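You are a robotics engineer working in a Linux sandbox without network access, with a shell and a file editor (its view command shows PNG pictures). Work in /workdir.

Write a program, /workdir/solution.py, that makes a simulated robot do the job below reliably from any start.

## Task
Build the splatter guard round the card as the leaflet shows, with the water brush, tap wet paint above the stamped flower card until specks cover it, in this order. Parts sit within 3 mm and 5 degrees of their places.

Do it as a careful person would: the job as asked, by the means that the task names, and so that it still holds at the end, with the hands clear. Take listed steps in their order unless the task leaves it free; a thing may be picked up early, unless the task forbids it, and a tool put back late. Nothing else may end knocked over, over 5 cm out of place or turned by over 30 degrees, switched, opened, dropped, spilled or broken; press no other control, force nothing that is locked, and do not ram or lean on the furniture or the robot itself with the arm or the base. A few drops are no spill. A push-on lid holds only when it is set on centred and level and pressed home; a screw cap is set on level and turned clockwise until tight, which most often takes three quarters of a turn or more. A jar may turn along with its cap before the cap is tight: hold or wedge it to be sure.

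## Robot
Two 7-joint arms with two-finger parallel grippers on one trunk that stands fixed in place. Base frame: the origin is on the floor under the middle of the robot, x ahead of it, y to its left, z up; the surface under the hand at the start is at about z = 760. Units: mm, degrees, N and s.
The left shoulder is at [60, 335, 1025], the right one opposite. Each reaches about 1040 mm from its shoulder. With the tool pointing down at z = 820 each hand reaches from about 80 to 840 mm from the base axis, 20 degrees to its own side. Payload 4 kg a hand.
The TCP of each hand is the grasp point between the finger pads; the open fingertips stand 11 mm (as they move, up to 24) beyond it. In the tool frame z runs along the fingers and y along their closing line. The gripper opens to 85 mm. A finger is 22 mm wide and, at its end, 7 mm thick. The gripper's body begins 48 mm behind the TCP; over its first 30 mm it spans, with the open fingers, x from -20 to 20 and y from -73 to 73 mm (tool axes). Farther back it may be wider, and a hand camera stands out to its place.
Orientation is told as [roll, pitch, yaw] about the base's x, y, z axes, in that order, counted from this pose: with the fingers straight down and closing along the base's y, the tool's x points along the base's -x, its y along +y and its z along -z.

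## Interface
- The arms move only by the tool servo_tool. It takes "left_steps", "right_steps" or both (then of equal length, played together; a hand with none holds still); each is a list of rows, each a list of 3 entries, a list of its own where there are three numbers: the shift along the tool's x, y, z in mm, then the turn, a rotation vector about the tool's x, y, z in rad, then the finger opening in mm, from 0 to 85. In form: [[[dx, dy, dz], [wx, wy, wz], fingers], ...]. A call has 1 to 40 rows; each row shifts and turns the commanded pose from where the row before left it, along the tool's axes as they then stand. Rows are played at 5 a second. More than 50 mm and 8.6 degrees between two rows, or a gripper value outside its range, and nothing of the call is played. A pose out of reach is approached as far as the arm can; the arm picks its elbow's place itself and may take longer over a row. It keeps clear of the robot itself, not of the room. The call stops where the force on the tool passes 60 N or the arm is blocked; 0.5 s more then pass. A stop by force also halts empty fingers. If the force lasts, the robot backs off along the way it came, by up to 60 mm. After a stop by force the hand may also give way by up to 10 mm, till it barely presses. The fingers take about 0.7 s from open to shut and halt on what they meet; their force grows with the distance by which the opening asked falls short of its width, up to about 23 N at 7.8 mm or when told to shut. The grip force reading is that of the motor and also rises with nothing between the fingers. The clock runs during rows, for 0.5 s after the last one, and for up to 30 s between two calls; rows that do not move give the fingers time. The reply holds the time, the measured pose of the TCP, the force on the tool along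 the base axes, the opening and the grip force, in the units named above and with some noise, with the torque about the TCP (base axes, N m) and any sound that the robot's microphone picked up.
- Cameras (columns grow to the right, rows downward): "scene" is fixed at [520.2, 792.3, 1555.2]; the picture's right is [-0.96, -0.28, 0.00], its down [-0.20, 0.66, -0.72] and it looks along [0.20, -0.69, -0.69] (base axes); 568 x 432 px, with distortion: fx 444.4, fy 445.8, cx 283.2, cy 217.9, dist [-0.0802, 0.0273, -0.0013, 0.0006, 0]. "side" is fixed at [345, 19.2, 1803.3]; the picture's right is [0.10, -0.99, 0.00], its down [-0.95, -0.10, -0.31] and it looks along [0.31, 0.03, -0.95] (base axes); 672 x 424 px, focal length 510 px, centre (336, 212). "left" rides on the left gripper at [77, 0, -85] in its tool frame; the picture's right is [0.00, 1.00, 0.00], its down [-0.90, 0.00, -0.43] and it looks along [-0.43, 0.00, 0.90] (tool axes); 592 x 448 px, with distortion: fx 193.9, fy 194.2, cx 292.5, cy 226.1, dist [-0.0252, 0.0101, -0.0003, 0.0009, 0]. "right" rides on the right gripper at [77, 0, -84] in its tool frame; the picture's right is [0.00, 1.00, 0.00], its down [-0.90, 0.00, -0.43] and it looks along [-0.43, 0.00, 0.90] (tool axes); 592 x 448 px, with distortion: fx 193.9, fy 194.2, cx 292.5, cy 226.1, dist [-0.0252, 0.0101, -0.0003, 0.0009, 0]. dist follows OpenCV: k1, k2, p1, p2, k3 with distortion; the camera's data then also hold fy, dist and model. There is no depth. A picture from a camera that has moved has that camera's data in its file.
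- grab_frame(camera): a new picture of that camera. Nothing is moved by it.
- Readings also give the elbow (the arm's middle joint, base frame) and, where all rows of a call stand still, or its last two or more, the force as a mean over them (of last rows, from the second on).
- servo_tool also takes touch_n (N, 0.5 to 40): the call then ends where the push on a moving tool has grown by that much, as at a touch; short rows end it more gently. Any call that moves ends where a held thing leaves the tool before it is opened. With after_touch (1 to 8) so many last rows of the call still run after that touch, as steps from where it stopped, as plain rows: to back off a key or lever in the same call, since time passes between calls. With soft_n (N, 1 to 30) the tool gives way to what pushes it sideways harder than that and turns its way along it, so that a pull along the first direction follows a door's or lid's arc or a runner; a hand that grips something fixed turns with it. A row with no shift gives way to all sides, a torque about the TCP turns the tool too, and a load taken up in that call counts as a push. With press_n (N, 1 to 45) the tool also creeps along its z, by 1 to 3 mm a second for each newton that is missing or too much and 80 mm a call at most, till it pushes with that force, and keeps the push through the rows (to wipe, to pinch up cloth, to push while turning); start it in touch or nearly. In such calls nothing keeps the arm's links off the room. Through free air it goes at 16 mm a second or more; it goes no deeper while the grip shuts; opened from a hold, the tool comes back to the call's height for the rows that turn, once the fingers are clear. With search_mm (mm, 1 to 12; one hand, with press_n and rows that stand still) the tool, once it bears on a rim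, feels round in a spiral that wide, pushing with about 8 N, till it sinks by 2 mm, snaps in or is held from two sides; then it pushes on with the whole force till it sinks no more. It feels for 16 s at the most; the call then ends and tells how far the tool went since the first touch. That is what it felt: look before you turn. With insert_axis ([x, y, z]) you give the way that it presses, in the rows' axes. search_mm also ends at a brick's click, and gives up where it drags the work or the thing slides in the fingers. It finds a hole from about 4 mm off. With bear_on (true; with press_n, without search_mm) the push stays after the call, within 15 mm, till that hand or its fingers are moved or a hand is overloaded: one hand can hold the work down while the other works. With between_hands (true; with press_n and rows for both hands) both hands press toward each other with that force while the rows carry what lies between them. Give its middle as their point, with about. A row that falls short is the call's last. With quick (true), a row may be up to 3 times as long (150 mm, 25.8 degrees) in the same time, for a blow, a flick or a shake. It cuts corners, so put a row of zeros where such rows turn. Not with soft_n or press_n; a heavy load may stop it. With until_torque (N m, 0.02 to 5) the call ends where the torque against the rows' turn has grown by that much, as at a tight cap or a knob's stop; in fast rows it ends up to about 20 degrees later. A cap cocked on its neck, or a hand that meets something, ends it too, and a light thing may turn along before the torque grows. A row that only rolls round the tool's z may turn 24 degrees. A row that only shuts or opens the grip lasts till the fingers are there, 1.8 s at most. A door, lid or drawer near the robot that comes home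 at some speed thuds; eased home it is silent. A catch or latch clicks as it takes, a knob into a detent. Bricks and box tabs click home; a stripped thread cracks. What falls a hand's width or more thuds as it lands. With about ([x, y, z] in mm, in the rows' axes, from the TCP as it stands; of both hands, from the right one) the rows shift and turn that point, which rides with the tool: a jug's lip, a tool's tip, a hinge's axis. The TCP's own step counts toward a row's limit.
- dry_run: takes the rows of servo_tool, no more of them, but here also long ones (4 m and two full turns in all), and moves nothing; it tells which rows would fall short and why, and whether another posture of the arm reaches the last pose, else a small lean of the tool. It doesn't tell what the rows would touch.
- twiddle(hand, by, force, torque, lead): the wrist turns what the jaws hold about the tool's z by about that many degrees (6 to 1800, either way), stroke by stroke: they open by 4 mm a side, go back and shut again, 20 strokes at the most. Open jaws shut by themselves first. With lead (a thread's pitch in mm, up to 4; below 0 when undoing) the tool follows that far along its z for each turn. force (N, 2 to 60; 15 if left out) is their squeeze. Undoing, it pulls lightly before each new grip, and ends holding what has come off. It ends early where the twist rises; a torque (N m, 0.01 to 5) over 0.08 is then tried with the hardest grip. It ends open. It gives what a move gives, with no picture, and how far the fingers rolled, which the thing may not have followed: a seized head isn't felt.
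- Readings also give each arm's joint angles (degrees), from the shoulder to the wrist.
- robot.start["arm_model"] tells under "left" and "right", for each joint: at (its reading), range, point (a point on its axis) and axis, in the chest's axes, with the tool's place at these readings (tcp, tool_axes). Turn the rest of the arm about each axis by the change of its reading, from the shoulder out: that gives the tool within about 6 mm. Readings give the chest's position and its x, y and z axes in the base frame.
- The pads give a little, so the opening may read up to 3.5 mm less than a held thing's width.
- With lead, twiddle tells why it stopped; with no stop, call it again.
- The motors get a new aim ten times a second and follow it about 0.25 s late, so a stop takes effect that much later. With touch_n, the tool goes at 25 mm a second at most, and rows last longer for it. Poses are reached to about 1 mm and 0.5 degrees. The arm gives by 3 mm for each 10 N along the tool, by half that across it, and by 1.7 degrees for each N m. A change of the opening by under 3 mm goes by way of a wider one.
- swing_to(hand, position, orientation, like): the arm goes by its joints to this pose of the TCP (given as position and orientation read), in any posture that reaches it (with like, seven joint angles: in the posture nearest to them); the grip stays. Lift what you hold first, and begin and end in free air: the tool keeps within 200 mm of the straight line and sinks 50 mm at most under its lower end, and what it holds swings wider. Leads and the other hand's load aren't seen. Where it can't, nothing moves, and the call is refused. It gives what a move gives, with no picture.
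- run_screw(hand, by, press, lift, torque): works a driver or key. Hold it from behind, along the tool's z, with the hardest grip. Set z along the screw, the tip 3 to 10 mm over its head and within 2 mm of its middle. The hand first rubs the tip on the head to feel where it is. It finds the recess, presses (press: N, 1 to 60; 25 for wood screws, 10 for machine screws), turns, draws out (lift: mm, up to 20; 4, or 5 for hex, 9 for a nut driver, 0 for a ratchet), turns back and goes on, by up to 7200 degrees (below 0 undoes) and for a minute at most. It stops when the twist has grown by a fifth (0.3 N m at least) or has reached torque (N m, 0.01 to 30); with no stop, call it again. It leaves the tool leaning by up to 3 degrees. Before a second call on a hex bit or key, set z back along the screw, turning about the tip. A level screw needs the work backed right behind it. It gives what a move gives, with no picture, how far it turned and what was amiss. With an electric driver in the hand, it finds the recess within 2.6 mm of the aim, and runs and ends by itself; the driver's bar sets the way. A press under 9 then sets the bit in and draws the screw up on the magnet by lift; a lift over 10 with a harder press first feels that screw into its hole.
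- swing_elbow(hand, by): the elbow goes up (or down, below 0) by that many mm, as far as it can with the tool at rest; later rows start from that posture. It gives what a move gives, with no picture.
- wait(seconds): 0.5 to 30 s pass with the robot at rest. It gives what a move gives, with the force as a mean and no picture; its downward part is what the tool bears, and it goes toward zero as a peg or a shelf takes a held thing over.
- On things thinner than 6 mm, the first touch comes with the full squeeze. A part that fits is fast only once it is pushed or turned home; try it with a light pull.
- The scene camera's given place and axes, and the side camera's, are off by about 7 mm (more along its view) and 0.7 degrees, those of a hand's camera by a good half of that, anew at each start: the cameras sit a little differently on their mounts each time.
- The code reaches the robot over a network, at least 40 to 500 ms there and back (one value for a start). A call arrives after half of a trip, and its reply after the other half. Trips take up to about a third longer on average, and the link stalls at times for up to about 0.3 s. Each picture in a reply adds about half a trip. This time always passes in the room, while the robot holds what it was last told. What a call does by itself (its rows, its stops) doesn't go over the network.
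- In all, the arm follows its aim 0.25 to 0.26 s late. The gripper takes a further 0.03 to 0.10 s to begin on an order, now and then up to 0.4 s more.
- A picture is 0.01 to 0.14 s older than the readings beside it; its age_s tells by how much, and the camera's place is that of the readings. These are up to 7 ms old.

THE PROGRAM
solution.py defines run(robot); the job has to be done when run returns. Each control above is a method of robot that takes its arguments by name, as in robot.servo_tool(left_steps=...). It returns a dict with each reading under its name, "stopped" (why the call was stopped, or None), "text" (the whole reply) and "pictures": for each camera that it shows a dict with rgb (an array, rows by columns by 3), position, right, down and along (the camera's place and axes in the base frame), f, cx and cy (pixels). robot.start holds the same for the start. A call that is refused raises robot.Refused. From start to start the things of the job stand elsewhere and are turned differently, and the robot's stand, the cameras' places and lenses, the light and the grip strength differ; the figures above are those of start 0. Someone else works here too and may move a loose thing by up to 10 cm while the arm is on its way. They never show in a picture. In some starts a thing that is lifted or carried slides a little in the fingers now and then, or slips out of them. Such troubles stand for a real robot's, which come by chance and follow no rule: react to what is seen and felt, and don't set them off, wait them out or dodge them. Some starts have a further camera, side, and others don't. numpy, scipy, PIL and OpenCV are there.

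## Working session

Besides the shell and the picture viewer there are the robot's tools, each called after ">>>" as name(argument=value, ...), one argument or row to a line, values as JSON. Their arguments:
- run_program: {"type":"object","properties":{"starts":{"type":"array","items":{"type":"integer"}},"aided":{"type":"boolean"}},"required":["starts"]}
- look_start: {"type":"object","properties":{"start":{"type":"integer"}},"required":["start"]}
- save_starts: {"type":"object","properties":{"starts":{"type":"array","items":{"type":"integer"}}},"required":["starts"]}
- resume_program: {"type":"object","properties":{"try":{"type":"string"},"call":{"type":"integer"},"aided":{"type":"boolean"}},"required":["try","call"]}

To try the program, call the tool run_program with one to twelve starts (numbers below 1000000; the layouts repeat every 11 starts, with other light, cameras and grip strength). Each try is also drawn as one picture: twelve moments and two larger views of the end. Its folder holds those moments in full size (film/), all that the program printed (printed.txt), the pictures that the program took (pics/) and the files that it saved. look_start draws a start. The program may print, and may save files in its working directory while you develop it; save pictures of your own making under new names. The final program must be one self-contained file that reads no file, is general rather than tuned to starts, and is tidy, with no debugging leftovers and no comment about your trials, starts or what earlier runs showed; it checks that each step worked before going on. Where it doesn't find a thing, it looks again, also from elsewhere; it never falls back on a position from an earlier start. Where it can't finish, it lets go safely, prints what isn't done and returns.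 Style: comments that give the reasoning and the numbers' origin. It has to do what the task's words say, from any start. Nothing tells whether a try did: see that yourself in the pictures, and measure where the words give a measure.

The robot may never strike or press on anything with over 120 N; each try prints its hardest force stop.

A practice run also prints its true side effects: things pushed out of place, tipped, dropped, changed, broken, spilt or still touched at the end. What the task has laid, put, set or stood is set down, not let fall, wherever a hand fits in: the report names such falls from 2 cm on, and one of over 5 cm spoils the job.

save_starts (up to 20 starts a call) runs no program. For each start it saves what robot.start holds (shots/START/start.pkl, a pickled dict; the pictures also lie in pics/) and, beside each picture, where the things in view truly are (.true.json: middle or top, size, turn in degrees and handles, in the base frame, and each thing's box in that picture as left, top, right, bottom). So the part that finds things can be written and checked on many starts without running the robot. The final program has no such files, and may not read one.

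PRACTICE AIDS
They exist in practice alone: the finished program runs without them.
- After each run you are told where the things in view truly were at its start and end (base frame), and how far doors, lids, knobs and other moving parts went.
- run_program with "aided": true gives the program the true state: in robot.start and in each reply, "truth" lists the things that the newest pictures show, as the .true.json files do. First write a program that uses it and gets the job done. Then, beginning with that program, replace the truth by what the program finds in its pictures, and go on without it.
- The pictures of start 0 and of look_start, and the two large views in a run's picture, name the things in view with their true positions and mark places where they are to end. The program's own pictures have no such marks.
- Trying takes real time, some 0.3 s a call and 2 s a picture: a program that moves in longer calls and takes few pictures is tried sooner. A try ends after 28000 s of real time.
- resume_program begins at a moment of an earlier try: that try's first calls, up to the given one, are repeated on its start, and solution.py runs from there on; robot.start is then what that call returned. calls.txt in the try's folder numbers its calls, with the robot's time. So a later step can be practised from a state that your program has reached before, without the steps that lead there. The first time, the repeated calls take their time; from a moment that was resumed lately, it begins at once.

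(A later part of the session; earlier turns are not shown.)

```bash
cd /workdir && sed -n '/plan brush/,$p' runs/072_start133/log.txt | cut -c1-200 | grep -v " pic " | head -90
```

```text
plan brush 2.63 [('[52.   0.  19.4] rpy[180.   0. 180.]', 29), ('[-23.9   0.    0. ] rpy[90. 30. 90.]', 29)]
#319 t618.2  L8 [451.3, 482.0, 1000.1] F[0.1, 0.3, 0.1] w84.7 q[-24, 12, 0, 103, -5, 56, 27] e1440   
#320 t622.9  R16 [558.7, 115.2, 844.1] F[-0.5, 1.0, -0.6] w28.8 q[48, 60, 18, 47, -17, 74, -34] e1234   
  refit brush [-0.14 -0.44 -0.02 -0.   -0.    0.12] 0.72 rival [(array([-55.13,  -0.65,  -0.11,  -0.  ,  -0.  ,   0.21]), 0.79)]
#322 t624.1  R2 [558.1, 116.2, 828.1] F[0.0, 0.1, 0.1] w28.8   
#323 t626.7  R10 [558.7, 116.5, 787.9] F[0.3, 0.1, -0.3] w28.8 {'touch_n': 8.0}  
#324 t627.9  R3 [558.8, 116.5, 788.1] F[0.0, 0.0, -0.4] w28.8   
#325 t629.0  R3 [557.8, 115.8, 787.9] F[-0.2, -0.7, 0.7] w28.8   
#326 t630.0  R1 [557.8, 115.8, 787.9] F[0.0, -0.9, 0.3] w18.9   
#327 t631.5  R4 [557.9, 115.7, 787.9] F[0.1, -0.7, -0.3] w10.4   
  pinch right 11.4 0.1 10.4
MISHAP the fingers missed the brush
#328 t633.7  R7 [556.9, 115.1, 843.9] F[-0.3, -0.1, 0.2] w16.5   
SAVED lost call 328
#329 t637.3  R15 [450.3, -479.6, 1004.0] F[0.3, 0.9, 0.4] w16.5 q[2, 12, 31, 104, -13, 58, 35] e1436   
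#330 t640.9  L15 [605.5, 136.1, 907.3] F[0.1, -0.4, 0.9] w84.7 q[35, 45, 32, 70, -23, 71, -97] e1317   
#332 t644.5  L15 [632.4, 116.5, 908.1] F[-0.4, 0.1, -0.5] w84.7 q[25, 48, 10, 60, -8, 74, -19] e1309   
#334 t648.2  L15 [610.9, 92.4, 909.0] F[0.0, 0.6, 0.3] w84.7 q[18, 46, -10, 63, 8, 71, 58] e1318   
#336 t651.9  L15 [588.0, 114.3, 909.1] F[0.0, -0.8, -0.2] w84.7 q[6, 46, -32, 70, 24, 70, 138] e1323   
search brush 0.8 [611.5 159.6 770.2] rpy[  4.3   0.2 180. ]
tumbled brush 0.81 [609.5 159.7 770.3] rpy[ -1.9   0.3 180. ]
  found 0.81 [609.5 159.7 770.3] rpy[ -1.9   0.3 180. ] ('TRUE', [([610.0, 160.0, 770.0], 90.0, 90), ([540.0, 160.0, 770.0], 90.0, 90), ([509.0, 160.0, 770.0], None, None), ([951.0, -60.0, 767.0], 2.0
plan brush 2.87 [('[67.4  0.  20.9] rpy[180. -40. 180.]', 29), ('[-23.9   0.    0. ] rpy[90. 10. 90.]', 29)]
#338 t660.3  L16 [448.7, 478.5, 999.3] F[0.7, -0.4, -0.6] w84.7 q[-30, 12, -7, 104, -3, 56, 85] e1436   cpu4.6
#339 t664.7  R18 [506.2, 157.4, 832.5] F[-0.4, 0.1, 0.3] w29.5 q[86, 56, 43, 87, 2, 24, -68] e1251   
  refit brush [ 0.11  0.1  -0.03 -0.   -0.02  0.21] 0.92 rival []
#341 t665.9  R2 [515.7, 157.9, 820.1] F[0.3, 0.0, 0.1] w29.5   
#342 t668.5  R10 [543.6, 158.8, 790.7] F[0.1, -0.4, -0.4] w29.5 {'touch_n': 8.0}  
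#343 t669.4  R1 [543.7, 158.8, 790.6] F[0.0, -0.6, -0.3] w19.6   
#344 t671.0  R4 [543.6, 158.8, 790.6] F[0.3, 0.3, 0.3] w12.4   
  pinch right 11.4 4.7 12.4
#345 t672.7  R6 [542.3, 158.4, 832.7] F[-0.1, 0.5, -0.5] w12.4   
  tight route right -3.68
#346 t677.7  R21 [498.6, 39.8, 850.7] F[0.7, 0.6, 0.0] w12.4 q[-28, 86, -75, 104, 38, 17, 57] e1060   
#347 t682.5  L16 [498.2, 179.7, 894.0] F[-0.3, -0.6, 0.5] w28.8 q[-26, 50, -14, 104, -58, 67, 48] e1298   
  refit brush [-0.39 -0.01 -0.55 -0.   -0.64  0.02] 0.82 rival []
#350 t684.1  L2 [498.3, 167.7, 885.6] F[-0.6, -0.7, -0.4] w28.8   
#351 t686.8  L11 [499.7, 131.9, 870.3] F[0.8, 0.0, 1.4] w28.8 {'touch_n': 8.0}  
#352 t688.0  L3 [499.7, 131.9, 870.4] F[-0.4, -0.3, 0.4] w28.8   
#353 t689.1  L3 [499.6, 131.6, 869.4] F[0.8, 0.1, -0.5] w28.8   
#354 t690.1  L1 [499.6, 131.6, 869.4] F[-0.3, -0.5, -0.1] w18.9   
#355 t691.4  L4 [499.6, 131.6, 869.4] F[1.0, 0.8, 0.3] w13.1   
  pinch left 11.4 3.1 13.1
#356 t693.0  L4 [499.6, 131.7, 869.4] F[0.3, 0.4, -0.4] w13.1   
  pinch left 10.92 5.2 13.1
#357 t694.1  R2 [498.7, 39.7, 850.8] F[0.5, 0.3, 0.3] w28.3   
#358 t695.7  R5 [500.4, -22.7, 882.3] F[0.7, 0.1, -0.1] w27.9   
  tap pose (-40, 125) 130
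#359 t698.8  L15 [524.9, 457.8, 917.8] F[-0.8, 1.2, 0.4] w10.8 q[-63, 57, -20, 96, -56, 75, 119] e1255  {'stopped': 'stopped in row 12 (left hand): the held thing left the tool; the commanded '} 
#360 t699.7  L1 [526.6, 453.5, 918.5] F[-0.4, 0.2, 0.8] w16.5   
MISHAP the brush left the left hand
SAVED lost call 360
#361 t705.1  L20 [519.2, 423.3, 907.6] F[0.7, 0.2, 0.9] w84.5 q[-20, 30, -14, 94, 8, 57, 147] e1388   
#363 t708.8  L15 [550.4, 418.9, 907.6] F[0.1, -0.1, 0.1] w84.5 q[-5, 33, 8, 88, -5, 59, 67] e1379   
#365 t712.5  L15 [554.0, 450.7, 907.8] F[-1.4, 0.0, 0.2] w84.5 q[6, 36, 33, 87, -22, 63, -6] e1363   
#367 t716.1  L15 [522.7, 454.4, 907.3] F[-0.8, 0.3, 0.8] w84.5 q[19, 40, 57, 94, -36, 66, -81] e1344   
search brush 0 
tumbled brush 0.41 [571.9 539.1 778.2] rpy[ -0.2  -2.2 -60.1]
  found 0.41 [571.9 539.1 778.2] rpy[ -0.2  -2.2 -60.1] ('TRUE', [([469.0, 242.0, 770.0], 24.0, 90), ([497.0, 178.0, 770.0], 24.0, 90), ([510.0, 149.0, 770.0], None, None), ([951.0, -60.0, 767.0], 2.0
#369 t722.4  L7 [381.1, 455.1, 907.3] F[-0.3, -0.2, 0.6] w84.5   cpu4.2
#371 t726.0  L15 [414.1, 452.5, 907.4] F[-0.6, 0.0, -0.4] w84.5 q[10, 22, 39, 113, -17, 52, -5] e1417   
#373 t729.7  L15 [412.4, 419.8, 907.4] F[0.4, -0.7, 0.3] w84.5 q[-2, 18, 16, 114, -6, 49, 69] e1424   
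#375 t733.4  L15 [381.2, 422.0, 907.5] F[-1.3, 0.5, -0.1] w84.5 q[-18, 15, -2, 119, 1, 47, 153] e1432   
search brush 0.34 [462.1 268.1 775.1] rpy[  0.5   5.2 -74.1]
tumbled brush 0.47 [590.7 518.4 823. ] rpy[-1.8 36.7 48.4]
  found 0.47 [590.7 518.4 823. ] rpy[-1.8 36.7 48.4] ('TRUE', [([469.0, 242.0, 770.0], 24.0, 90), ([497.0, 178.0, 770.0], 24.0, 90), ([510.0, 149.0, 770.0], None, None), ([951.0, -60.0, 767.0], 2.0, 9
#377 t740.7  R12 [448.6, -480.6, 999.7] F[-0.6, 0.9, 0.5] w28.6 q[-78, 32, -81, 102, 36, 65, 47] e1383   cpu4.3
#378 t743.2 swing_to R0 [448.7, -480.8, 999.9] F[0.5, 0.5, 0.3] w28.6 {'position': [448.6, -480.6, 999.7], 'orientation': [8.8, 5.1, -119.8], 'like': [-25.0, 11.0, 0.0, 103.0, 0.0, 56.0, 0.0]}  
#379 t745.6  L9 [516.4, 212.5, 904.5] F[-0.6, -0.3, -0.5] w84.5 q[6, 31, -12, 94, 7, 56, 148] e1385   
#381 t749.2  L15 [540.4, 194.9, 908.6] F[-0.1, 0.2, 0.1] w84.5 q[22, 33, 11, 88, -7, 60, 69] e1378   
#383 t752.9  L15 [558.5, 221.2, 908.2] F[0.4, 0.2, 0.7] w84.5 q[33, 37, 35, 86, -22, 64, -5] e1360   
#385 t756.6  L15 [532.0, 239.4, 908.4] F[-0.2, 0.2, 0.1] w84.5 q[45, 40, 57, 93, -36, 67, -80] e1344   
search brush 0.56 [470.5 242.9 769. ] rpy[ -0.9   0.3 -70.2]
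tumbled brush 0.59 [470.6 243.  768.9] rpy[ -1.1   1.9 -69.7]
  found 0.59 [470.6 243.  768.9] rpy[ -1.1   1.9 -69.7] ('TRUE', [([469.0, 242.0, 770.0], 24.0, 90), ([497.0, 178.0, 770.0], 24.0, 90), ([510.0, 149.0, 770.0], None, None), ([951.0, -60.0, 767.0], 2.0
#387 t763.9  L12 [517.5, 612.1, 909.7] F[0.1, -0.9, -0.5] w84.5 q[0, 49, 62, 80, -43, 76, -80] e1300   cpu4.3
#389 t767.5  L15 [550.0, 618.0, 908.4] F[0.3, -0.2, -0.4] w84.5 q[-10, 46, 41, 72, -29, 72, -4] e1317   
#391 t771.2  L15 [554.0, 587.3, 908.0] F[-0.2, -0.4, 1.1] w84.5 q[-17, 40, 20, 75, -14, 66, 73] e1344   
#393 t774.9  L15 [523.5, 581.8, 908.7] F[-0.4, -0.3, -0.1] w84.5 q[-30, 36, -3, 82, 2, 62, 153] e1363   
search brush 0 
tumbled brush 0.41 [572.5 545.5 789.8] rpy[ -0.3   1.2 -64.1]
  found 0.41 [572.5 545.5 789.8] rpy[ -0.3   1.2 -64.1] ('TRUE', [([469.0, 242.0, 770.0], 24.0, 90), ([497.0, 178.0, 770.0], 24.0, 90), ([510.0, 149.0, 770.0], None, None), ([951.0, -60.0, 767.0], 2.0
#395 t782.2  L12 [374.8, 214.1, 909.0] F[0.5, -0.7, 0.1] w84.5 q[1, 16, -23, 118, 8, 48, 144] e1432   cpu4.3
#397 t785.9  L15 [399.2, 194.5, 908.5] F[-0.3, 0.5, 0.1] w84.5 q[18, 18, -5, 113, 2, 49, 60] e1428   
#399 t789.5  L15 [418.9, 220.8, 907.9] F[-0.3, -0.4, -0.6] w84.5 q[30, 19, 17, 112, -7, 50, -15] e1421   
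#401 t793.3  L15 [395.3, 238.8, 909.3] F[1.1, 0.1, 0.4] w84.5 q[46, 18, 40, 117, -15, 50, -94] e1423   
search brush 0.57 [470.6 243.1 768.5] rpy[ -0.1   0.9 -70.8]
tumbled brush 0.58 [470.5 243.2 769. ] rpy[  0.9   1.3 -70.8]
  found 0.58 [470.5 243.2 769. ] rpy[  0.9   1.3 -70.8] ('TRUE', [([469.0, 242.0, 770.0], 24.0, 90), ([497.0, 178.0, 770.0], 24.0, 90), ([510.0, 149.0, 770.0], None, None), ([951.0, -60.0, 767.0], 2.0
#403 t801.0  L12 [376.5, 609.4, 906.5] F[0.3, -0.2, 0.2] w84.5 q[-6, 31, 53, 105, -29, 59, -83] e1382   cpu4.6
```

```bash
cd /workdir; ls; wc -l src/*; cat dev/mk.sh; cat dev/final.py
```

```text
__pycache__
dev
old
pics
runs
shots
solution.py
src
start0
view
   115 src/10_geom.py
   287 src/20_camera.py
   201 src/30_shape.py
    88 src/35_search.py
    91 src/40_parts.py
    35 src/45_rests.py
   173 src/50_arms.py
    89 src/55_grasps.py
   450 src/60_bench.py
   210 src/70_survey.py
   203 src/75_build.py
   206 src/80_paint.py
    16 src/90_run.py
  2164 total
#!/bin/sh
# mk.sh file... : dev build
cd /workdir; cat src/[1-9]*.py dev/devkit.py "$@" > solution.py; python3 -m py_compile solution.py
import glob,re,subprocess
s=''.join(open(f).read().strip('\n')+'\n\n\n' for f in sorted(glob.glob('/workdir/src/[0-9]*.py')))
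s='\n'.join(l for l in s.split('\n') if not re.match(r'\s*(log|log_specks|save)\(',l)).strip('\n')+'\n'
assert not re.search(r'(?<![\w.])(log|save|brief|true_\w+|traceback)\(',s)
open('/workdir/solution.py','w').write(s); compile(s,'solution.py','exec'); print(len(s.split('\n')),'lines; widest',max(map(len,s.split('\n'))))
```

```bash
cd /workdir; cat src/10_geom* src/20_camera* src/30_shape*
```

```text
import collections
import contextlib
import functools
import itertools

import cv2
import numpy as np
from scipy import ndimage, optimize
from scipy.spatial.transform import Rotation

# ---------------------------------------------------------------- geometry
# Lengths are mm, angles degrees, poses 4 x 4 matrices in the base frame.

X, Y, Z = np.eye(3)


class Trouble(Exception):
    """A step did not work out; the text tells which."""


def first(items):
    return items[0]


def unit(v):
    v = np.asarray(v, float)
    return v / np.maximum(np.linalg.norm(v, axis=-1, keepdims=True), 1e-12)


def pose(place=(0, 0, 0), axes=None):
    T = np.eye(4)
    T[:3, 3] = place
    if axes is not None:
        T[:3, :3] = axes
    return T


def shift(x=0.0, y=0.0, z=0.0):
    return pose((x, y, z))


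def turn(axis, degrees):
    return pose(axes=Rotation.from_rotvec(unit(axis) * np.radians(degrees)).as_matrix())


def level(x, y, z, yaw):
    return shift(x, y, z) @ turn(Z, yaw)


def nudge(v):
    """The small motion with shift v[:3] and rotation vector v[3:] (degrees)."""
    return pose(v[:3], Rotation.from_rotvec(np.radians(v[3:6])).as_matrix())


def as_nudge(T):
    return np.r_[T[:3, 3], np.degrees(Rotation.from_matrix(T[:3, :3]).as_rotvec())]


def inv(T):
    return pose(-T[:3, :3].T @ T[:3, 3], T[:3, :3].T)


def apply(T, points):
    return np.asarray(points, float) @ T[:3, :3].T + T[:3, 3]


def heading(v):
    return np.degrees(np.arctan2(v[1], v[0]))


def bearing(degrees):
    return np.array([np.cos(np.radians(degrees)), np.sin(np.radians(degrees)), 0.0])


def wrap(degrees, period=360.0):
    return (degrees + period / 2) % period - period / 2


def angle(a, b):
    return np.degrees(np.arccos(np.clip(unit(a) @ unit(b), -1, 1)))


def apart(A, B):
    """Distance and angle between two poses."""
    v = as_nudge(inv(A) @ B)
    return np.linalg.norm(v[:3]), np.linalg.norm(v[3:])


# A tool pose is told by its lean from straight down and its twist about the
# upright. Twist 0 has the camera on the far side, which is the middle of the
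# last joint's range; moves that keep the twist continuous never wind it up.
DOWN = pose(axes=np.diag([1.0, -1.0, -1.0]))


def leaning(place, lean, twist):
    return shift(*place) @ nudge(np.r_[0, 0, 0, lean[0], lean[1], 0]) @ turn(Z, twist) @ DOWN


def tool(place, tilt=0.0, toward=0.0, twist=0.0):
    """The pose whose fingers point `tilt` off straight down, to the heading `toward`."""
    return leaning(place, tilt * bearing(toward - 90), twist)


def lean_and_twist(T):
    lean = unit(np.cross(-Z, T[:3, 2])) * angle(-Z, T[:3, 2])
    upright = Rotation.from_rotvec(-np.radians(lean)).apply(T[:3, 0].copy())
    return lean[:2], heading(upright)


def jaws(place, along, closing):
    """The tool pose with the fingers along one direction, closing along another."""
    z = unit(along)
    y = unit(closing - z * (z @ closing))
    return pose(place, np.column_stack([np.cross(y, z), y, z]))


# ---------------------------------------------------------------- the hand's shape

TABLE = 760.0        # height of the table, as the task gives it
MAT = TABLE + 3      # top of the cutting mat
SHOULDER = {"left": np.array([60.0, 332.0, 1025.0]), "right": np.array([60.0, -332.0, 1025.0])}
WRIST = 310.0        # from the TCP back to the wrist's middle (arm model)
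CAMERA = pose((76.8, 0, -85), np.array([[0, 1, 0], [-0.902, 0, -0.4317], [-0.4317, 0, 0.902]]).T)


def fingertip(opening):
    """How far the fingertips stand beyond the TCP: they swing on an arc from 11 to 24."""
    return float(np.interp(opening, [0, 28, 45, 59, 72, 85], [24.3, 23.5, 21.8, 19.3, 15.8, 11.0]))


@functools.lru_cache(maxsize=None)
def hand_boxes(opening, slices=1):
    """Boxes (low corner, high corner) in the tool frame that enclose the hand.

    Pads and body follow the task's figures, the links and the rest the hand's
    outline in the other hand's camera. More slices follow the links more closely.
    """
    g, t = opening / 2, fingertip(opening)
    crank = np.radians(39 - 0.54 * opening)
    knuckle = np.array([30.6 + 31.7 * np.cos(crank), -83.5 + 31.7 * np.sin(crank)])
    side = [((-11, g, t - 38), (11, g + 7, t)), ((-8, g + 7, t - 40), (8, g + 12.5, t - 7))]
    for a, b, half in (((g + 7.5, t - 44.5), (g + 25.5, t - 51), 13.5), ((g + 25.5, t - 51), knuckle, 13.5),
                       ((13.2, -77.5), (g + 7.5, t - 44.5), 19.5)):
        joints = np.linspace(a, b, slices + 1)
        side += [((-half, *(np.minimum(p, q) - 5.5)), (half, *(np.maximum(p, q) + 5.5))) for p, q in zip(joints, joints[1:])]
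    boxes = side + [((x0, -y1, z0), (x1, -y0, z1)) for (x0, y0, z0), (x1, y1, z1) in side]
    return np.array(boxes + [((-20, -knuckle[0] - 5.5, -100), (20, knuckle[0] + 5.5, -63)),
                             ((-38, -38, -240), (38, 38, -80)),
                             ((-47, -47, -355), (47, 47, -240)),
                             ((-56, -16, -125), (-35, 16, -78)),
                             ((35, -48, -180), (86, 48, -128)),
                             ((60, -16, -120), (100, 16, -79))], float)


def finger_boxes(opening):
    """The part of the hand that its own camera sees."""
    return hand_boxes(opening, 4)[:-5]


def ray_hits(origin, points, boxes, short=0.0):
    """Which lines of sight from origin to the points enter a box over `short` before they end."""
    d = points - origin
    length = np.linalg.norm(d, axis=-1)
    enter, leave = -np.inf, np.inf
    for k in range(3):
        rate = 1 / np.where(np.abs(d[:, k]) < 1e-9, 1e-9, d[:, k])
        a, b = np.outer(boxes[:, 0, k] - origin[k], rate), np.outer(boxes[:, 1, k] - origin[k], rate)
        enter, leave = np.maximum(enter, np.minimum(a, b)), np.minimum(leave, np.maximum(a, b))
    return ((enter < leave) & (leave > 0) & (enter * length < length - short)).any(0)


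# ---------------------------------------------------------------- pictures

class Eye:
    """What has been learnt about one hand's camera in this run."""

    def __init__(self):
        self.mount = np.eye(4)      # from its stated place to its true one
        self.gain = np.ones(3, np.float32)      # undoes its colour cast
        self.hand_masks = {}

    def balance(self, pictures):
        """Table and mat are grey and fill most of these pictures, so their median is the cast."""
        logs = np.concatenate([np.log(p.rgb[::4, ::4].reshape(-1, 3) + 1.0) for p in pictures])
        logs = logs[(logs.min(1) > np.log(70)) & (logs.max(1) < np.log(235))]
        tint = logs - logs.mean(1, keepdims=True)
        cast = np.median(tint, 0)
        cast = np.median(tint[np.linalg.norm(tint - cast, axis=1) < 0.1], 0)
        self.gain = np.exp(-cast).astype(np.float32)


def stated_camera(data):
    axes = np.column_stack([data["right"], data["down"], data["along"]])
    return pose(data["position"], Rotation.from_matrix(axes).as_matrix())


class Picture:
    def __init__(self, data, eye, opening, hands=(), stated=None):
        self.eye, self.opening = eye, opening
        self.hands = list(hands)        # (pose, boxes) of each hand at that moment: they hide things
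        self.rgb = np.ascontiguousarray(data["rgb"], np.uint8)
        self.maps = {}
        self.claimed = np.zeros(self.rgb.shape[:2], np.uint8)       # in a search: 1 on the edges of known things
        self.stated = stated_camera(data) if stated is None else stated
        self.focal = np.array([data["f"], data.get("fy", data["f"])])
        self.centre = np.array([data["cx"], data["cy"]]) - 0.5      # stated from the corner of pixel 0
        self.dist = np.asarray(data.get("dist", np.zeros(5)), float)

    @property
    def camera(self):
        return self.stated @ self.eye.mount

    @property
    def place(self):
        return self.camera[:3, 3]

    def distort(self, x, y):
        k1, k2, p1, p2, k3 = self.dist
        r = np.minimum(x * x + y * y, 6.0)
        return np.stack([x * k + 2 * p1 * x * y + p2 * (r + 2 * x * x),
                         y * k + 2 * p2 * x * y + p1 * (r + 2 * y * y)], -1)

    def project(self, points, camera=None):
        p = apply(inv(self.camera if camera is None else camera), points)
        depth = np.maximum(p[..., 2], 1.0)
        x, y = np.clip(p[..., 0] / depth, -4, 4), np.clip(p[..., 1] / depth, -4, 4)
        return self.distort(x, y) * self.focal + self.centre

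    def rays(self, pixels, camera=None):
        want = (np.asarray(pixels, float) - self.centre) / self.focal
        xy = want.copy()
        for _ in range(5):
            xy += want - self.distort(xy[..., 0], xy[..., 1])
        axes = (self.camera if camera is None else camera)[:3, :3]
        return unit(np.concatenate([xy, np.ones_like(xy[..., :1])], -1)) @ axes.T

    def grey(self):
        return self.rgb.mean(2, dtype=np.float32)

    def balanced(self):
        return self.rgb * self.eye.gain

    def map(self, name):
        """A derived image by its name in MAPS, made once."""
        if name not in self.maps:
            self.maps[name] = np.ascontiguousarray(MAPS[name](self), np.float32)
        return self.maps[name]

    def hand_mask(self):
        """The pixels that the camera's own hand may cover."""
        key = round(self.opening / 2)
        if key not in self.eye.hand_masks:
            rows, cols = self.rgb.shape[:2]
            grid = np.stack(np.meshgrid(np.arange(0.5, cols, 2), np.arange(0.5, rows, 2)), -1)
            camera = CAMERA @ self.eye.mount
            far = camera[:3, 3] + 400 * self.rays(grid.reshape(-1, 2), camera)
            boxes = finger_boxes(self.opening) + np.array([[-2.5], [2.5]])
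            mask = ray_hits(camera[:3, 3], far, boxes).reshape(grid.shape[:2]).astype(np.uint8)
            self.eye.hand_masks[key] = cv2.resize(mask, (cols, rows), interpolation=cv2.INTER_NEAREST) > 0
        return self.eye.hand_masks[key]

    def shows(self, pixels):
        """Which pixels lie in the picture and clear of the hand."""
        rows, cols = self.rgb.shape[:2]
        u, v = np.rint(pixels[..., 0]).astype(int), np.rint(pixels[..., 1]).astype(int)
        inside = (u > 1) & (v > 1) & (u < cols - 2) & (v < rows - 2)
        return inside & ~self.hand_mask()[np.clip(v, 0, rows - 1), np.clip(u, 0, cols - 1)]


def ramp(value, low, high):
    return np.clip((value - low) / (high - low), 0, 1)


def hollow(image, width):
    """How far each pixel lies under its surroundings, for spots and lines narrower than `width` pixels."""
    return cv2.morphologyEx(image, cv2.MORPH_BLACKHAT, np.ones((width, width), np.uint8))


# Colours are told by log ratios, which shade and exposure hardly change.
# warm (red over blue): wood and board 0.5 to 0.9, card 0.2, table 0, panels about -0.2.
# green (over the mean of red and blue): rail and knobs over 0.2, pink paint far below 0.
MAPS = {
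    "log": lambda p: np.log(cv2.GaussianBlur(p.balanced(), (0, 0), 0.7) + 6),
    "light": lambda p: p.map("log").mean(2),
    "warm": lambda p: p.map("log") @ np.float32([1, 0, -1]),
    "green": lambda p: p.map("log") @ np.float32([-0.5, 1, -0.5]),
    "channels": lambda p: cv2.GaussianBlur(p.balanced(), (0, 0), 0.5) @ np.float32(
        [[0.3, 0.9, -0.6], [0.5, 0, 1.2], [0.2, -0.9, -0.6]]),
    "wood": lambda p: ramp(p.map("warm") + 0.2 * ramp(p.rgb[..., 0], 235, 250), 0.25, 0.45)     # glare clips the red
    * ramp(p.map("green"), 0.3, 0.2) * ramp(p.map("green"), -0.15, -0.05),
    "teal": lambda p: ramp(p.map("green") - 0.5 * p.map("warm"), 0.2, 0.33) * ramp(p.map("green"), 0.08, 0.14),
    # The panels are half clear: they look 0.1 bluer than grey over the mat, and neither grey nor brown over wood.
    "tinted": lambda p: 0.3 + 0.7 * ramp(np.abs(p.map("log") @ np.float32([-1, 1.3, -0.3])), 0.03, 0.075) * (1 - p.map("wood")),
    "crimson": lambda p: ramp(p.map("green"), -0.05, -0.15),
    "dark": lambda p: ramp(hollow(p.map("light"), 19), 0.2, 0.55),
    "fair": lambda p: (1 - p.map("dark")) * ramp(hollow(-p.map("light"), 19), -0.3, 0.25),
    "any": lambda p: np.ones(p.rgb.shape[:2]),
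}


def sample(image, pixels, how=cv2.INTER_LINEAR):
    """The image's values at any array of pixel places."""
    flat = np.asarray(pixels, np.float32).reshape(-1, 2)
    padded = np.zeros((len(flat) // 1024 + 1, 1024, 2), np.float32)     # remap takes maps under 32767 a side
    padded.reshape(-1, 2)[:len(flat)] = flat
    out = cv2.remap(image, padded, None, how, borderMode=cv2.BORDER_REPLICATE)
    return out.reshape(-1, *image.shape[2:])[:len(flat)].reshape(*np.shape(pixels)[:-1], *image.shape[2:])


def plane_grid(xs, ys, z):
    return np.stack(np.meshgrid(xs, ys, [z], indexing="ij"), -1)[:, :, 0]


def meet(origins, rays, weights):
    """The points nearest to bundles of rays; the arrays run over views, then points."""
    across = (np.eye(3) - rays[..., :, None] * rays[..., None, :]) * weights[..., None, None]
    pull = (across @ origins[:, None, :, None]).sum(0)
    return np.linalg.solve(across.sum(0) + 1e-9 * np.eye(3), pull)[..., 0]


# ---------------------------------------------------------------- camera calibration
# A hand camera sits some 4 mm off its stated place, and the joints of the
# guard have under 1 mm of play. The mount is found by asking that marks on the
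# table, seen from several sides, stay in one place.

def track_marks(pictures, marks, reach, unique):
    """Match a level patch round each mark from the first picture into the others."""
    half = 12 if unique else 8
    patch = plane_grid(np.arange(-half, half + 1), np.arange(-half, half + 1), 0)
    span = np.arange(-half - reach, half + reach + 1)
    window = plane_grid(span, span, 0)
    pixels = np.zeros((len(pictures), len(marks), 2))
    seen = np.zeros(pixels.shape[:2], bool)
    pixels[0], seen[0] = pictures[0].project(marks), True
    templates = sample(pictures[0].grey(), pictures[0].project(marks[:, None, None] + patch), cv2.INTER_CUBIC)
    for k, picture in enumerate(pictures[1:], 1):
        at = picture.project(marks[:, None, None] + window)
        windows = sample(picture.grey(), at, cv2.INTER_CUBIC)
        clear = picture.shows(at[:, reach:-reach:4, reach:-reach:4]).all((1, 2))
        offsets = np.zeros_like(marks)
        for i in np.flatnonzero(clear):
            c = cv2.matchTemplate(windows[i], templates[i], cv2.TM_CCOEFF_NORMED)
            a, b = np.unravel_index(c.argmax(), c.shape)
            if c[a, b] < 0.8 or not (0 < a < 2 * reach and 0 < b < 2 * reach):
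                continue
            if unique:      # the mat's grid repeats, so a wide search needs a peak that stands alone
                rest = c.copy()
                rest[max(a - 4, 0):a + 5, max(b - 4, 0):b + 5] = -1
                if 1 - rest.max() < 1.5 * (1 - c[a, b]) + 0.03:
                    continue
            n = c[a - 1:a + 2, b - 1:b + 2].astype(float)
            mixed = (n[0, 0] + n[2, 2] - n[0, 2] - n[2, 0]) / 4
            bend = -np.array([[n[0, 1] - 2 * n[1, 1] + n[2, 1], mixed], [mixed, n[1, 0] - 2 * n[1, 1] + n[1, 2]]])
            if np.linalg.eigvalsh(bend)[0] > 0.012:
                step = np.linalg.solve(bend, [(n[2, 1] - n[0, 1]) / 2, (n[1, 2] - n[1, 0]) / 2])
                offsets[i, :2], seen[k, i] = np.array([a, b]) - reach + step, True
        pixels[k] = picture.project(marks + offsets)
    keep = seen.sum(0) >= 3
    return pixels[:, keep], seen[:, keep]


def calibrate(pictures, middle):
    """Set the camera's mount; returns the number of marks that agree and their misfit in pixels."""
    eye = pictures[0].eye
    span = np.arange(-220, 221)
    grid = plane_grid(middle[0] + span, middle[1] + span, MAT)
    at = pictures[0].project(grid)
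    views = sum(p.shows(p.project(grid[::4, ::4])).astype(np.uint8) for p in pictures)
    usable = pictures[0].shows(at) & (cv2.resize(views, grid.shape[1::-1]) >= 3)
    usable = cv2.erode(usable.astype(np.uint8), np.ones((21, 21), np.uint8))
    plan = cv2.GaussianBlur(np.sqrt(sample(pictures[0].grey(), at)), (0, 0), 1.2)
    corners = cv2.goodFeaturesToTrack(plan, 400, 0.002, 9, mask=usable, blockSize=7)
    if corners is None:
        return 0, np.inf
    corners = corners[:, 0].astype(int)
    marks = grid[corners[:, 1], corners[:, 0]]

    def misfit(v):
        cameras = [p.stated @ nudge(v) for p in pictures]
        rays = np.array([r @ c[:3, :3].T for r, c in zip(own_rays, cameras)])
        points = meet(np.array([c[:3, 3] for c in cameras]), rays, seen.astype(float))
        return (np.array([p.project(points, c) for p, c in zip(pictures, cameras)]) - pixels) * seen[..., None], points[:, 2]

    def residuals(v):       # most marks lie on the mat, which steadies the scale
        off, heights = misfit(v)
        return np.r_[off[seen].ravel(), 0.1 * (heights - MAT), scale * v / spread]

    v = np.zeros(6)
    spread = np.array([3, 3, 7, 0.3, 0.3, 0.3])      # the stated size of the mount's error
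    for reach, unique, scale in ((24, True, 1.0), (4, False, 0.3), (2, False, 0.2)):
        eye.mount = nudge(v)
        pixels, seen = track_marks(pictures, marks, reach, unique)
        if seen.shape[1] < 4:
            return 0, np.inf
        own_rays = [p.rays(q, np.eye(4)) for p, q in zip(pictures, pixels)]
        for loss in ("soft_l1", "cauchy"):
            v = optimize.least_squares(residuals, v, loss=loss, f_scale=scale, x_scale=spread, max_nfev=25).x
    eye.mount = nudge(v)
    eye.hand_masks.clear()
    worst = np.linalg.norm(misfit(v)[0], axis=2).max(0)
    return int((worst < 0.7).sum()), float(np.median(worst))

# ---------------------------------------------------------------- shapes and their fit to pictures

PLAIN, OUTLINE, DARK = range(3)     # an edge shows anyhow; only as an outline; as the lip of a dark gap


class Shape:
    """A thing as solid boxes (for clearance and hiding) and points along its edges (for fitting)."""

    def __init__(self, name, colour, spacing):
        self.name, self.colour, self.spacing = name, colour, spacing
        self.boxes = np.zeros((0, 2, 3))
        self.cores = np.zeros((0, 2, 3))        # boxes that lie wholly inside it
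        self.edges = np.zeros((0, 13))          # point, direction, normals of the two faces, kind
        self.spots = []                         # (colour, points) that tell it from things of like outline

    def skin(self):
        return skin(self.boxes)

    def line(self, a, b, face, other, kind=PLAIN):
        """For a DARK edge, `face` is the lit face and `other` looks into the gap."""
        a, b = np.array(a, float), np.array(b, float)
        n = max(2, int(np.linalg.norm(b - a) / self.spacing + 0.43))
        rows = [np.r_[a + f * (b - a), unit(b - a), face, other, kind] for f in (np.arange(n) + 0.7) / (n + 0.4)]
        self.edges = np.vstack([self.edges, rows])
        return self

    def spot(self, colour, *points):
        self.spots.append((colour, np.array(points, float)))
        return self

    def solid(self, low, high, inset=(0.05, 0.05, 0.05)):
        low, high = np.minimum(low, high), np.maximum(low, high)
        self.boxes = np.concatenate([self.boxes, [[low, high]]])
        self.cores = np.concatenate([self.cores, [[low + inset, high - inset]]])
        return self

    def prism(self, corners, z0, z1, axes=np.eye(3), kind=PLAIN):
        """The edges of a counter-clockwise polygon drawn out along the third of `axes`."""
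        u, v, w = np.array(axes, float)
        ring = [x * u + y * v for x, y in corners]
        normals = [unit(np.cross(b - a, np.cross(u, v))) for a, b in zip(ring, ring[1:] + ring[:1])]
        for i, (a, b) in enumerate(zip(ring, ring[1:] + ring[:1])):
            self.line(a + z1 * w, b + z1 * w, w, normals[i], kind)
            self.line(a + z0 * w, b + z0 * w, -w, normals[i], kind)
            if np.cross(normals[i - 1], normals[i]) @ np.cross(u, v) > 0 and z1 - z0 > 2:
                self.line(a + z0 * w, a + z1 * w, normals[i - 1], normals[i], kind)
        return self

    def block(self, low, high):
        (x0, y0, z0), (x1, y1, z1) = low, high
        return self.solid(low, high).prism([(x0, y0), (x1, y0), (x1, y1), (x0, y1)], z0, z1)

    def rim(self, centre, axis, radius, of="end", n=12):
        """The round edge of an end, of a hole, or of a collar where a barrel turns dark."""
        axis = np.array(axis, float)
        u = np.roll(axis, 1)
        for a in np.arange(n) * 2 * np.pi / n:
            out = np.cos(a) * u + np.sin(a) * np.cross(axis, u)
            faces = {"end": (*axis, *out, PLAIN), "hole": (*axis, *-out, DARK), "collar": (*out, *axis, DARK)}[of]
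            self.edges = np.vstack([self.edges, np.r_[centre + radius * out, np.cross(axis, out), faces]])
        return self

    def barrel(self, axis, start, end, radius, end_radius=None):
        """A round part on one of the shape's own axes."""
        end_radius = radius if end_radius is None else end_radius
        u, v = np.roll(axis, 1), np.roll(axis, 2)
        for a in np.arange(16) * np.pi / 8:
            left, out, right = (np.cos(b) * u + np.sin(b) * v for b in (a - np.pi / 16, a, a + np.pi / 16))
            self.line(start * axis + radius * out, end * axis + end_radius * out, left, right, OUTLINE)
        wide = max(radius, end_radius)
        inset = (wide - 0.68 * min(radius, end_radius)) * (u + v) + 0.05
        return self.solid(start * axis - wide * (u + v), end * axis + wide * (u + v), inset)

    def square_hole(self, x, y, z, half):
        for u in (X, Y, -X, -Y):
            middle, along = np.array([x, y, z]) + half * u, half * np.cross(Z, u)
            self.line(middle - along, middle, Z, -u, DARK).line(middle, middle + along, Z, -u, DARK)
        return self


def skin(boxes, spacing=6.0):
    """Points all over the faces of some boxes."""
    points = []
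    for low, high in boxes:
        lines = [np.linspace(a, b, int(np.ceil((b - a) / spacing)) + 1) for a, b in zip(low, high)]
        for k in range(3):
            face = [line[[0, -1]] if i == k else line for i, line in enumerate(lines)]
            points.append(np.stack(np.meshgrid(*face), -1).reshape(-1, 3))
    return np.unique(np.vstack(points).round(1), axis=0)


def inside(T, boxes, points, margin=0.0):
    local = apply(inv(T), points)[:, None]
    return ((local > boxes[:, 0] - margin) & (local < boxes[:, 1] + margin)).all(2).any(1)


def edges_in_view(shape, T, picture, others=()):
    """The rows of shape.edges that the picture can show, and which of them are outline."""
    e = shape.edges
    origin = apply(inv(T), picture.place)
    toward = unit(origin - e[:, :3])
    first, second = (toward * e[:, 6:9]).sum(1), (toward * e[:, 9:12]).sum(1)
    outline = (first > 0) != (second > 0)
    # A crease beside a face seen almost edge-on melts into the outline next to it.
    crease = np.minimum(first, second) > 0.12
    keep = np.choose(e[:, 12].astype(int), [outline | crease, outline, first > 0.25])
    keep[keep] = ~ray_hits(origin, e[keep, :3], shape.cores, 0.3)
    points = apply(T, e[:, :3])
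    at = picture.project(points)
    keep &= (at > 3).all(1) & (at < np.array(picture.rgb.shape[1::-1]) - 4).all(1)
    if others:
        keep &= sample(picture.claimed, at, cv2.INTER_NEAREST) == 0
    for U, boxes in [*picture.hands, *others]:
        back = inv(U)
        keep[keep] = ~ray_hits(apply(back, picture.place), apply(back, points[keep]), boxes, 1.0)
    return e[keep], outline[keep] & (e[keep, 12] != DARK)


def find_edges(shape, T, picture, edges, outline, reach):
    """Search across each edge point, `reach` mm either way.

    Gives the offset found (pixels), its weight, and how the offset changes
    as the point moves (pixels per mm).
    """
    points = apply(T, edges[:, :3])
    at = picture.project(points)
    rates = np.stack([picture.project(points + d) - at for d in (X, Y, Z)], -1)
    dark = edges[:, 12] == DARK
    outward = (edges[:, 9:12] + edges[:, 6:9] * ~dark[:, None]) @ T[:3, :3].T
    along = np.einsum("nij,nj->ni", rates, edges[:, 3:6] @ T[:3, :3].T)
    across = unit(along)[:, ::-1] * [1, -1]
    across *= np.where(np.einsum("ni,nij,nj->n", across, rates, outward) < 0, -1, 1)[:, None]
    rate = np.einsum("ni,nij->nj", across, rates)
    scale = np.linalg.norm(rate, axis=1)
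    wide = np.maximum(reach * scale, 1.5)
    limit = np.ceil(min(wide.max(), 25)) + 2
    steps = np.arange(-limit, limit + 0.1, 0.5)
    line = at[:, None] + steps[:, None] * across[:, None]
    profile = sum(sample(picture.map("channels"), line + k * unit(along)[:, None], cv2.INTER_CUBIC) for k in (-1.2, 0, 1.2)) / 3
    slope = (profile[:, 2:] - profile[:, :-2]) / (profile[..., 0].mean(1)[:, None, None] + 25)
    strength = np.where(dark[:, None], np.maximum(-slope[..., 0], 0), np.linalg.norm(slope, axis=2))
    own = sample(picture.map(shape.colour), line)
    before, here, after = strength[:, 2:-4], strength[:, 3:-3], strength[:, 4:-2]
    inner, outer, steps = own[:, :-8], own[:, 8:], steps[4:-4]
    # An edge counts by its contrast, up to a point, and only with the thing's colour on its inner side.
    worth = ramp(here, 0.012, 0.05) * (0.6 + 0.4 * ramp(here, 0.05, 0.25)) * (here >= before) * (here > after) * inner
    choice = worth * (1 + outline[:, None] * (inner - outer)) * np.exp(-0.8 * (steps / wide[:, None]) ** 2)
    n, best = np.arange(len(at)), (choice * (np.abs(steps) <= wide[:, None])).argmax(1)
    a, b, c = before[n, best], here[n, best], after[n, best]
    offset = steps[best] + np.clip(0.25 * (c - a) / np.maximum(2 * b - a - c, 1e-9), -0.5, 0.5)
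    crowding = np.minimum(np.linalg.norm(along, axis=1) * shape.spacing / 2.5, 1)
    return offset, worth[n, best] * (np.abs(offset) <= wide + 0.5), rate, crowding


def fit(shape, T, pictures, freedom, reaches=(5, 3, 1.5, 1), others=(), axes=None):
    """Move the shape, or a rigid list of (shape, offset), from T onto its edges in the pictures.

    `freedom` holds how far T may be off: along three axes (mm) and about them
    (degrees); the base's axes unless others are given. Returns the pose and the
    share of the edge points in view that lie on an edge.
    """
    parts = shape if isinstance(shape, list) else [(shape, np.eye(4))]
    axes = np.eye(3) if axes is None else axes
    freedom = np.asarray(freedom, float)
    start, v = T, np.zeros(6)
    for reach in reaches:
        found = []
        for picture, (part, place) in itertools.product(pictures, parts):
            rest = [(T @ at, other.cores) for other, at in parts if at is not place]
            edges, outline = edges_in_view(part, T @ place, picture, [*others, *rest])
            if len(edges) > 5:
                offset, worth, rate, crowding = find_edges(part, T @ place, picture, edges, outline, reach)
                lever = np.radians(np.cross(apply(place, edges[:, :3]) @ T[:3, :3].T, rate))
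                found.append(np.column_stack([offset, worth, crowding, rate @ axes, lever @ axes]))
        if not found:
            return start, 0.0
        found = np.vstack(found)
        offset, worth, crowding, J = found[:, 0], found[:, 1], found[:, 2], found[:, 3:] * freedom
        wide = np.maximum(reach * np.linalg.norm(found[:, 3:6], axis=1), 1.5)
        step = np.zeros(6)
        for tight in (1.0, 0.6, 0.4, 0.3, 0.3):
            weight = 2 * worth * crowding / (1 + ((offset - J @ step) / (tight * wide)) ** 2) ** 2
            step = np.linalg.solve(J.T @ (J * weight[:, None]) + np.eye(6), J.T @ (weight * offset) - v)
        v += step
        move = nudge(np.r_[axes @ (v * freedom)[:3], axes @ (v * freedom)[3:]])
        T = pose(start[:3, 3] + move[:3, 3], move[:3, :3] @ start[:3, :3])
    on_edge = ramp(worth, 0.05, 0.4) * ramp(np.abs(offset - J @ step), 1.3, 0.7)
    return T, float(on_edge @ crowding / max(crowding.sum(), 12))



def refit(shape, known, rivals, pictures, freedom, others, axes=None):
    """Fit the shape where it is thought to be, and from rival poses, which count if clearly better."""
    T, score = fit(shape, known, pictures, freedom, (3, 1.5, 1), others, axes)
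    rivals = [fit(shape, U, pictures, 3 * np.array(freedom), (5, 3, 1.5, 1), others, axes) for U in rivals]
    log("  refit", getattr(shape, "name", "frame"), as_nudge(inv(known) @ T), score, "rival", [(as_nudge(inv(known) @ U), round(q, 2)) for U, q in [max(rivals, key=lambda r: r[1])] if q > score + 0.04])
    # A freer fit must do better by 0.08 than the tight one, and a distant one by as much again.
    ranked = [(score, T, score)] + [(rival - 0.08 - 0.08 * ramp(max(apart(U, known)), 2, 6), U, rival) for U, rival in rivals]
    return max(ranked, key=first)[1:]
```

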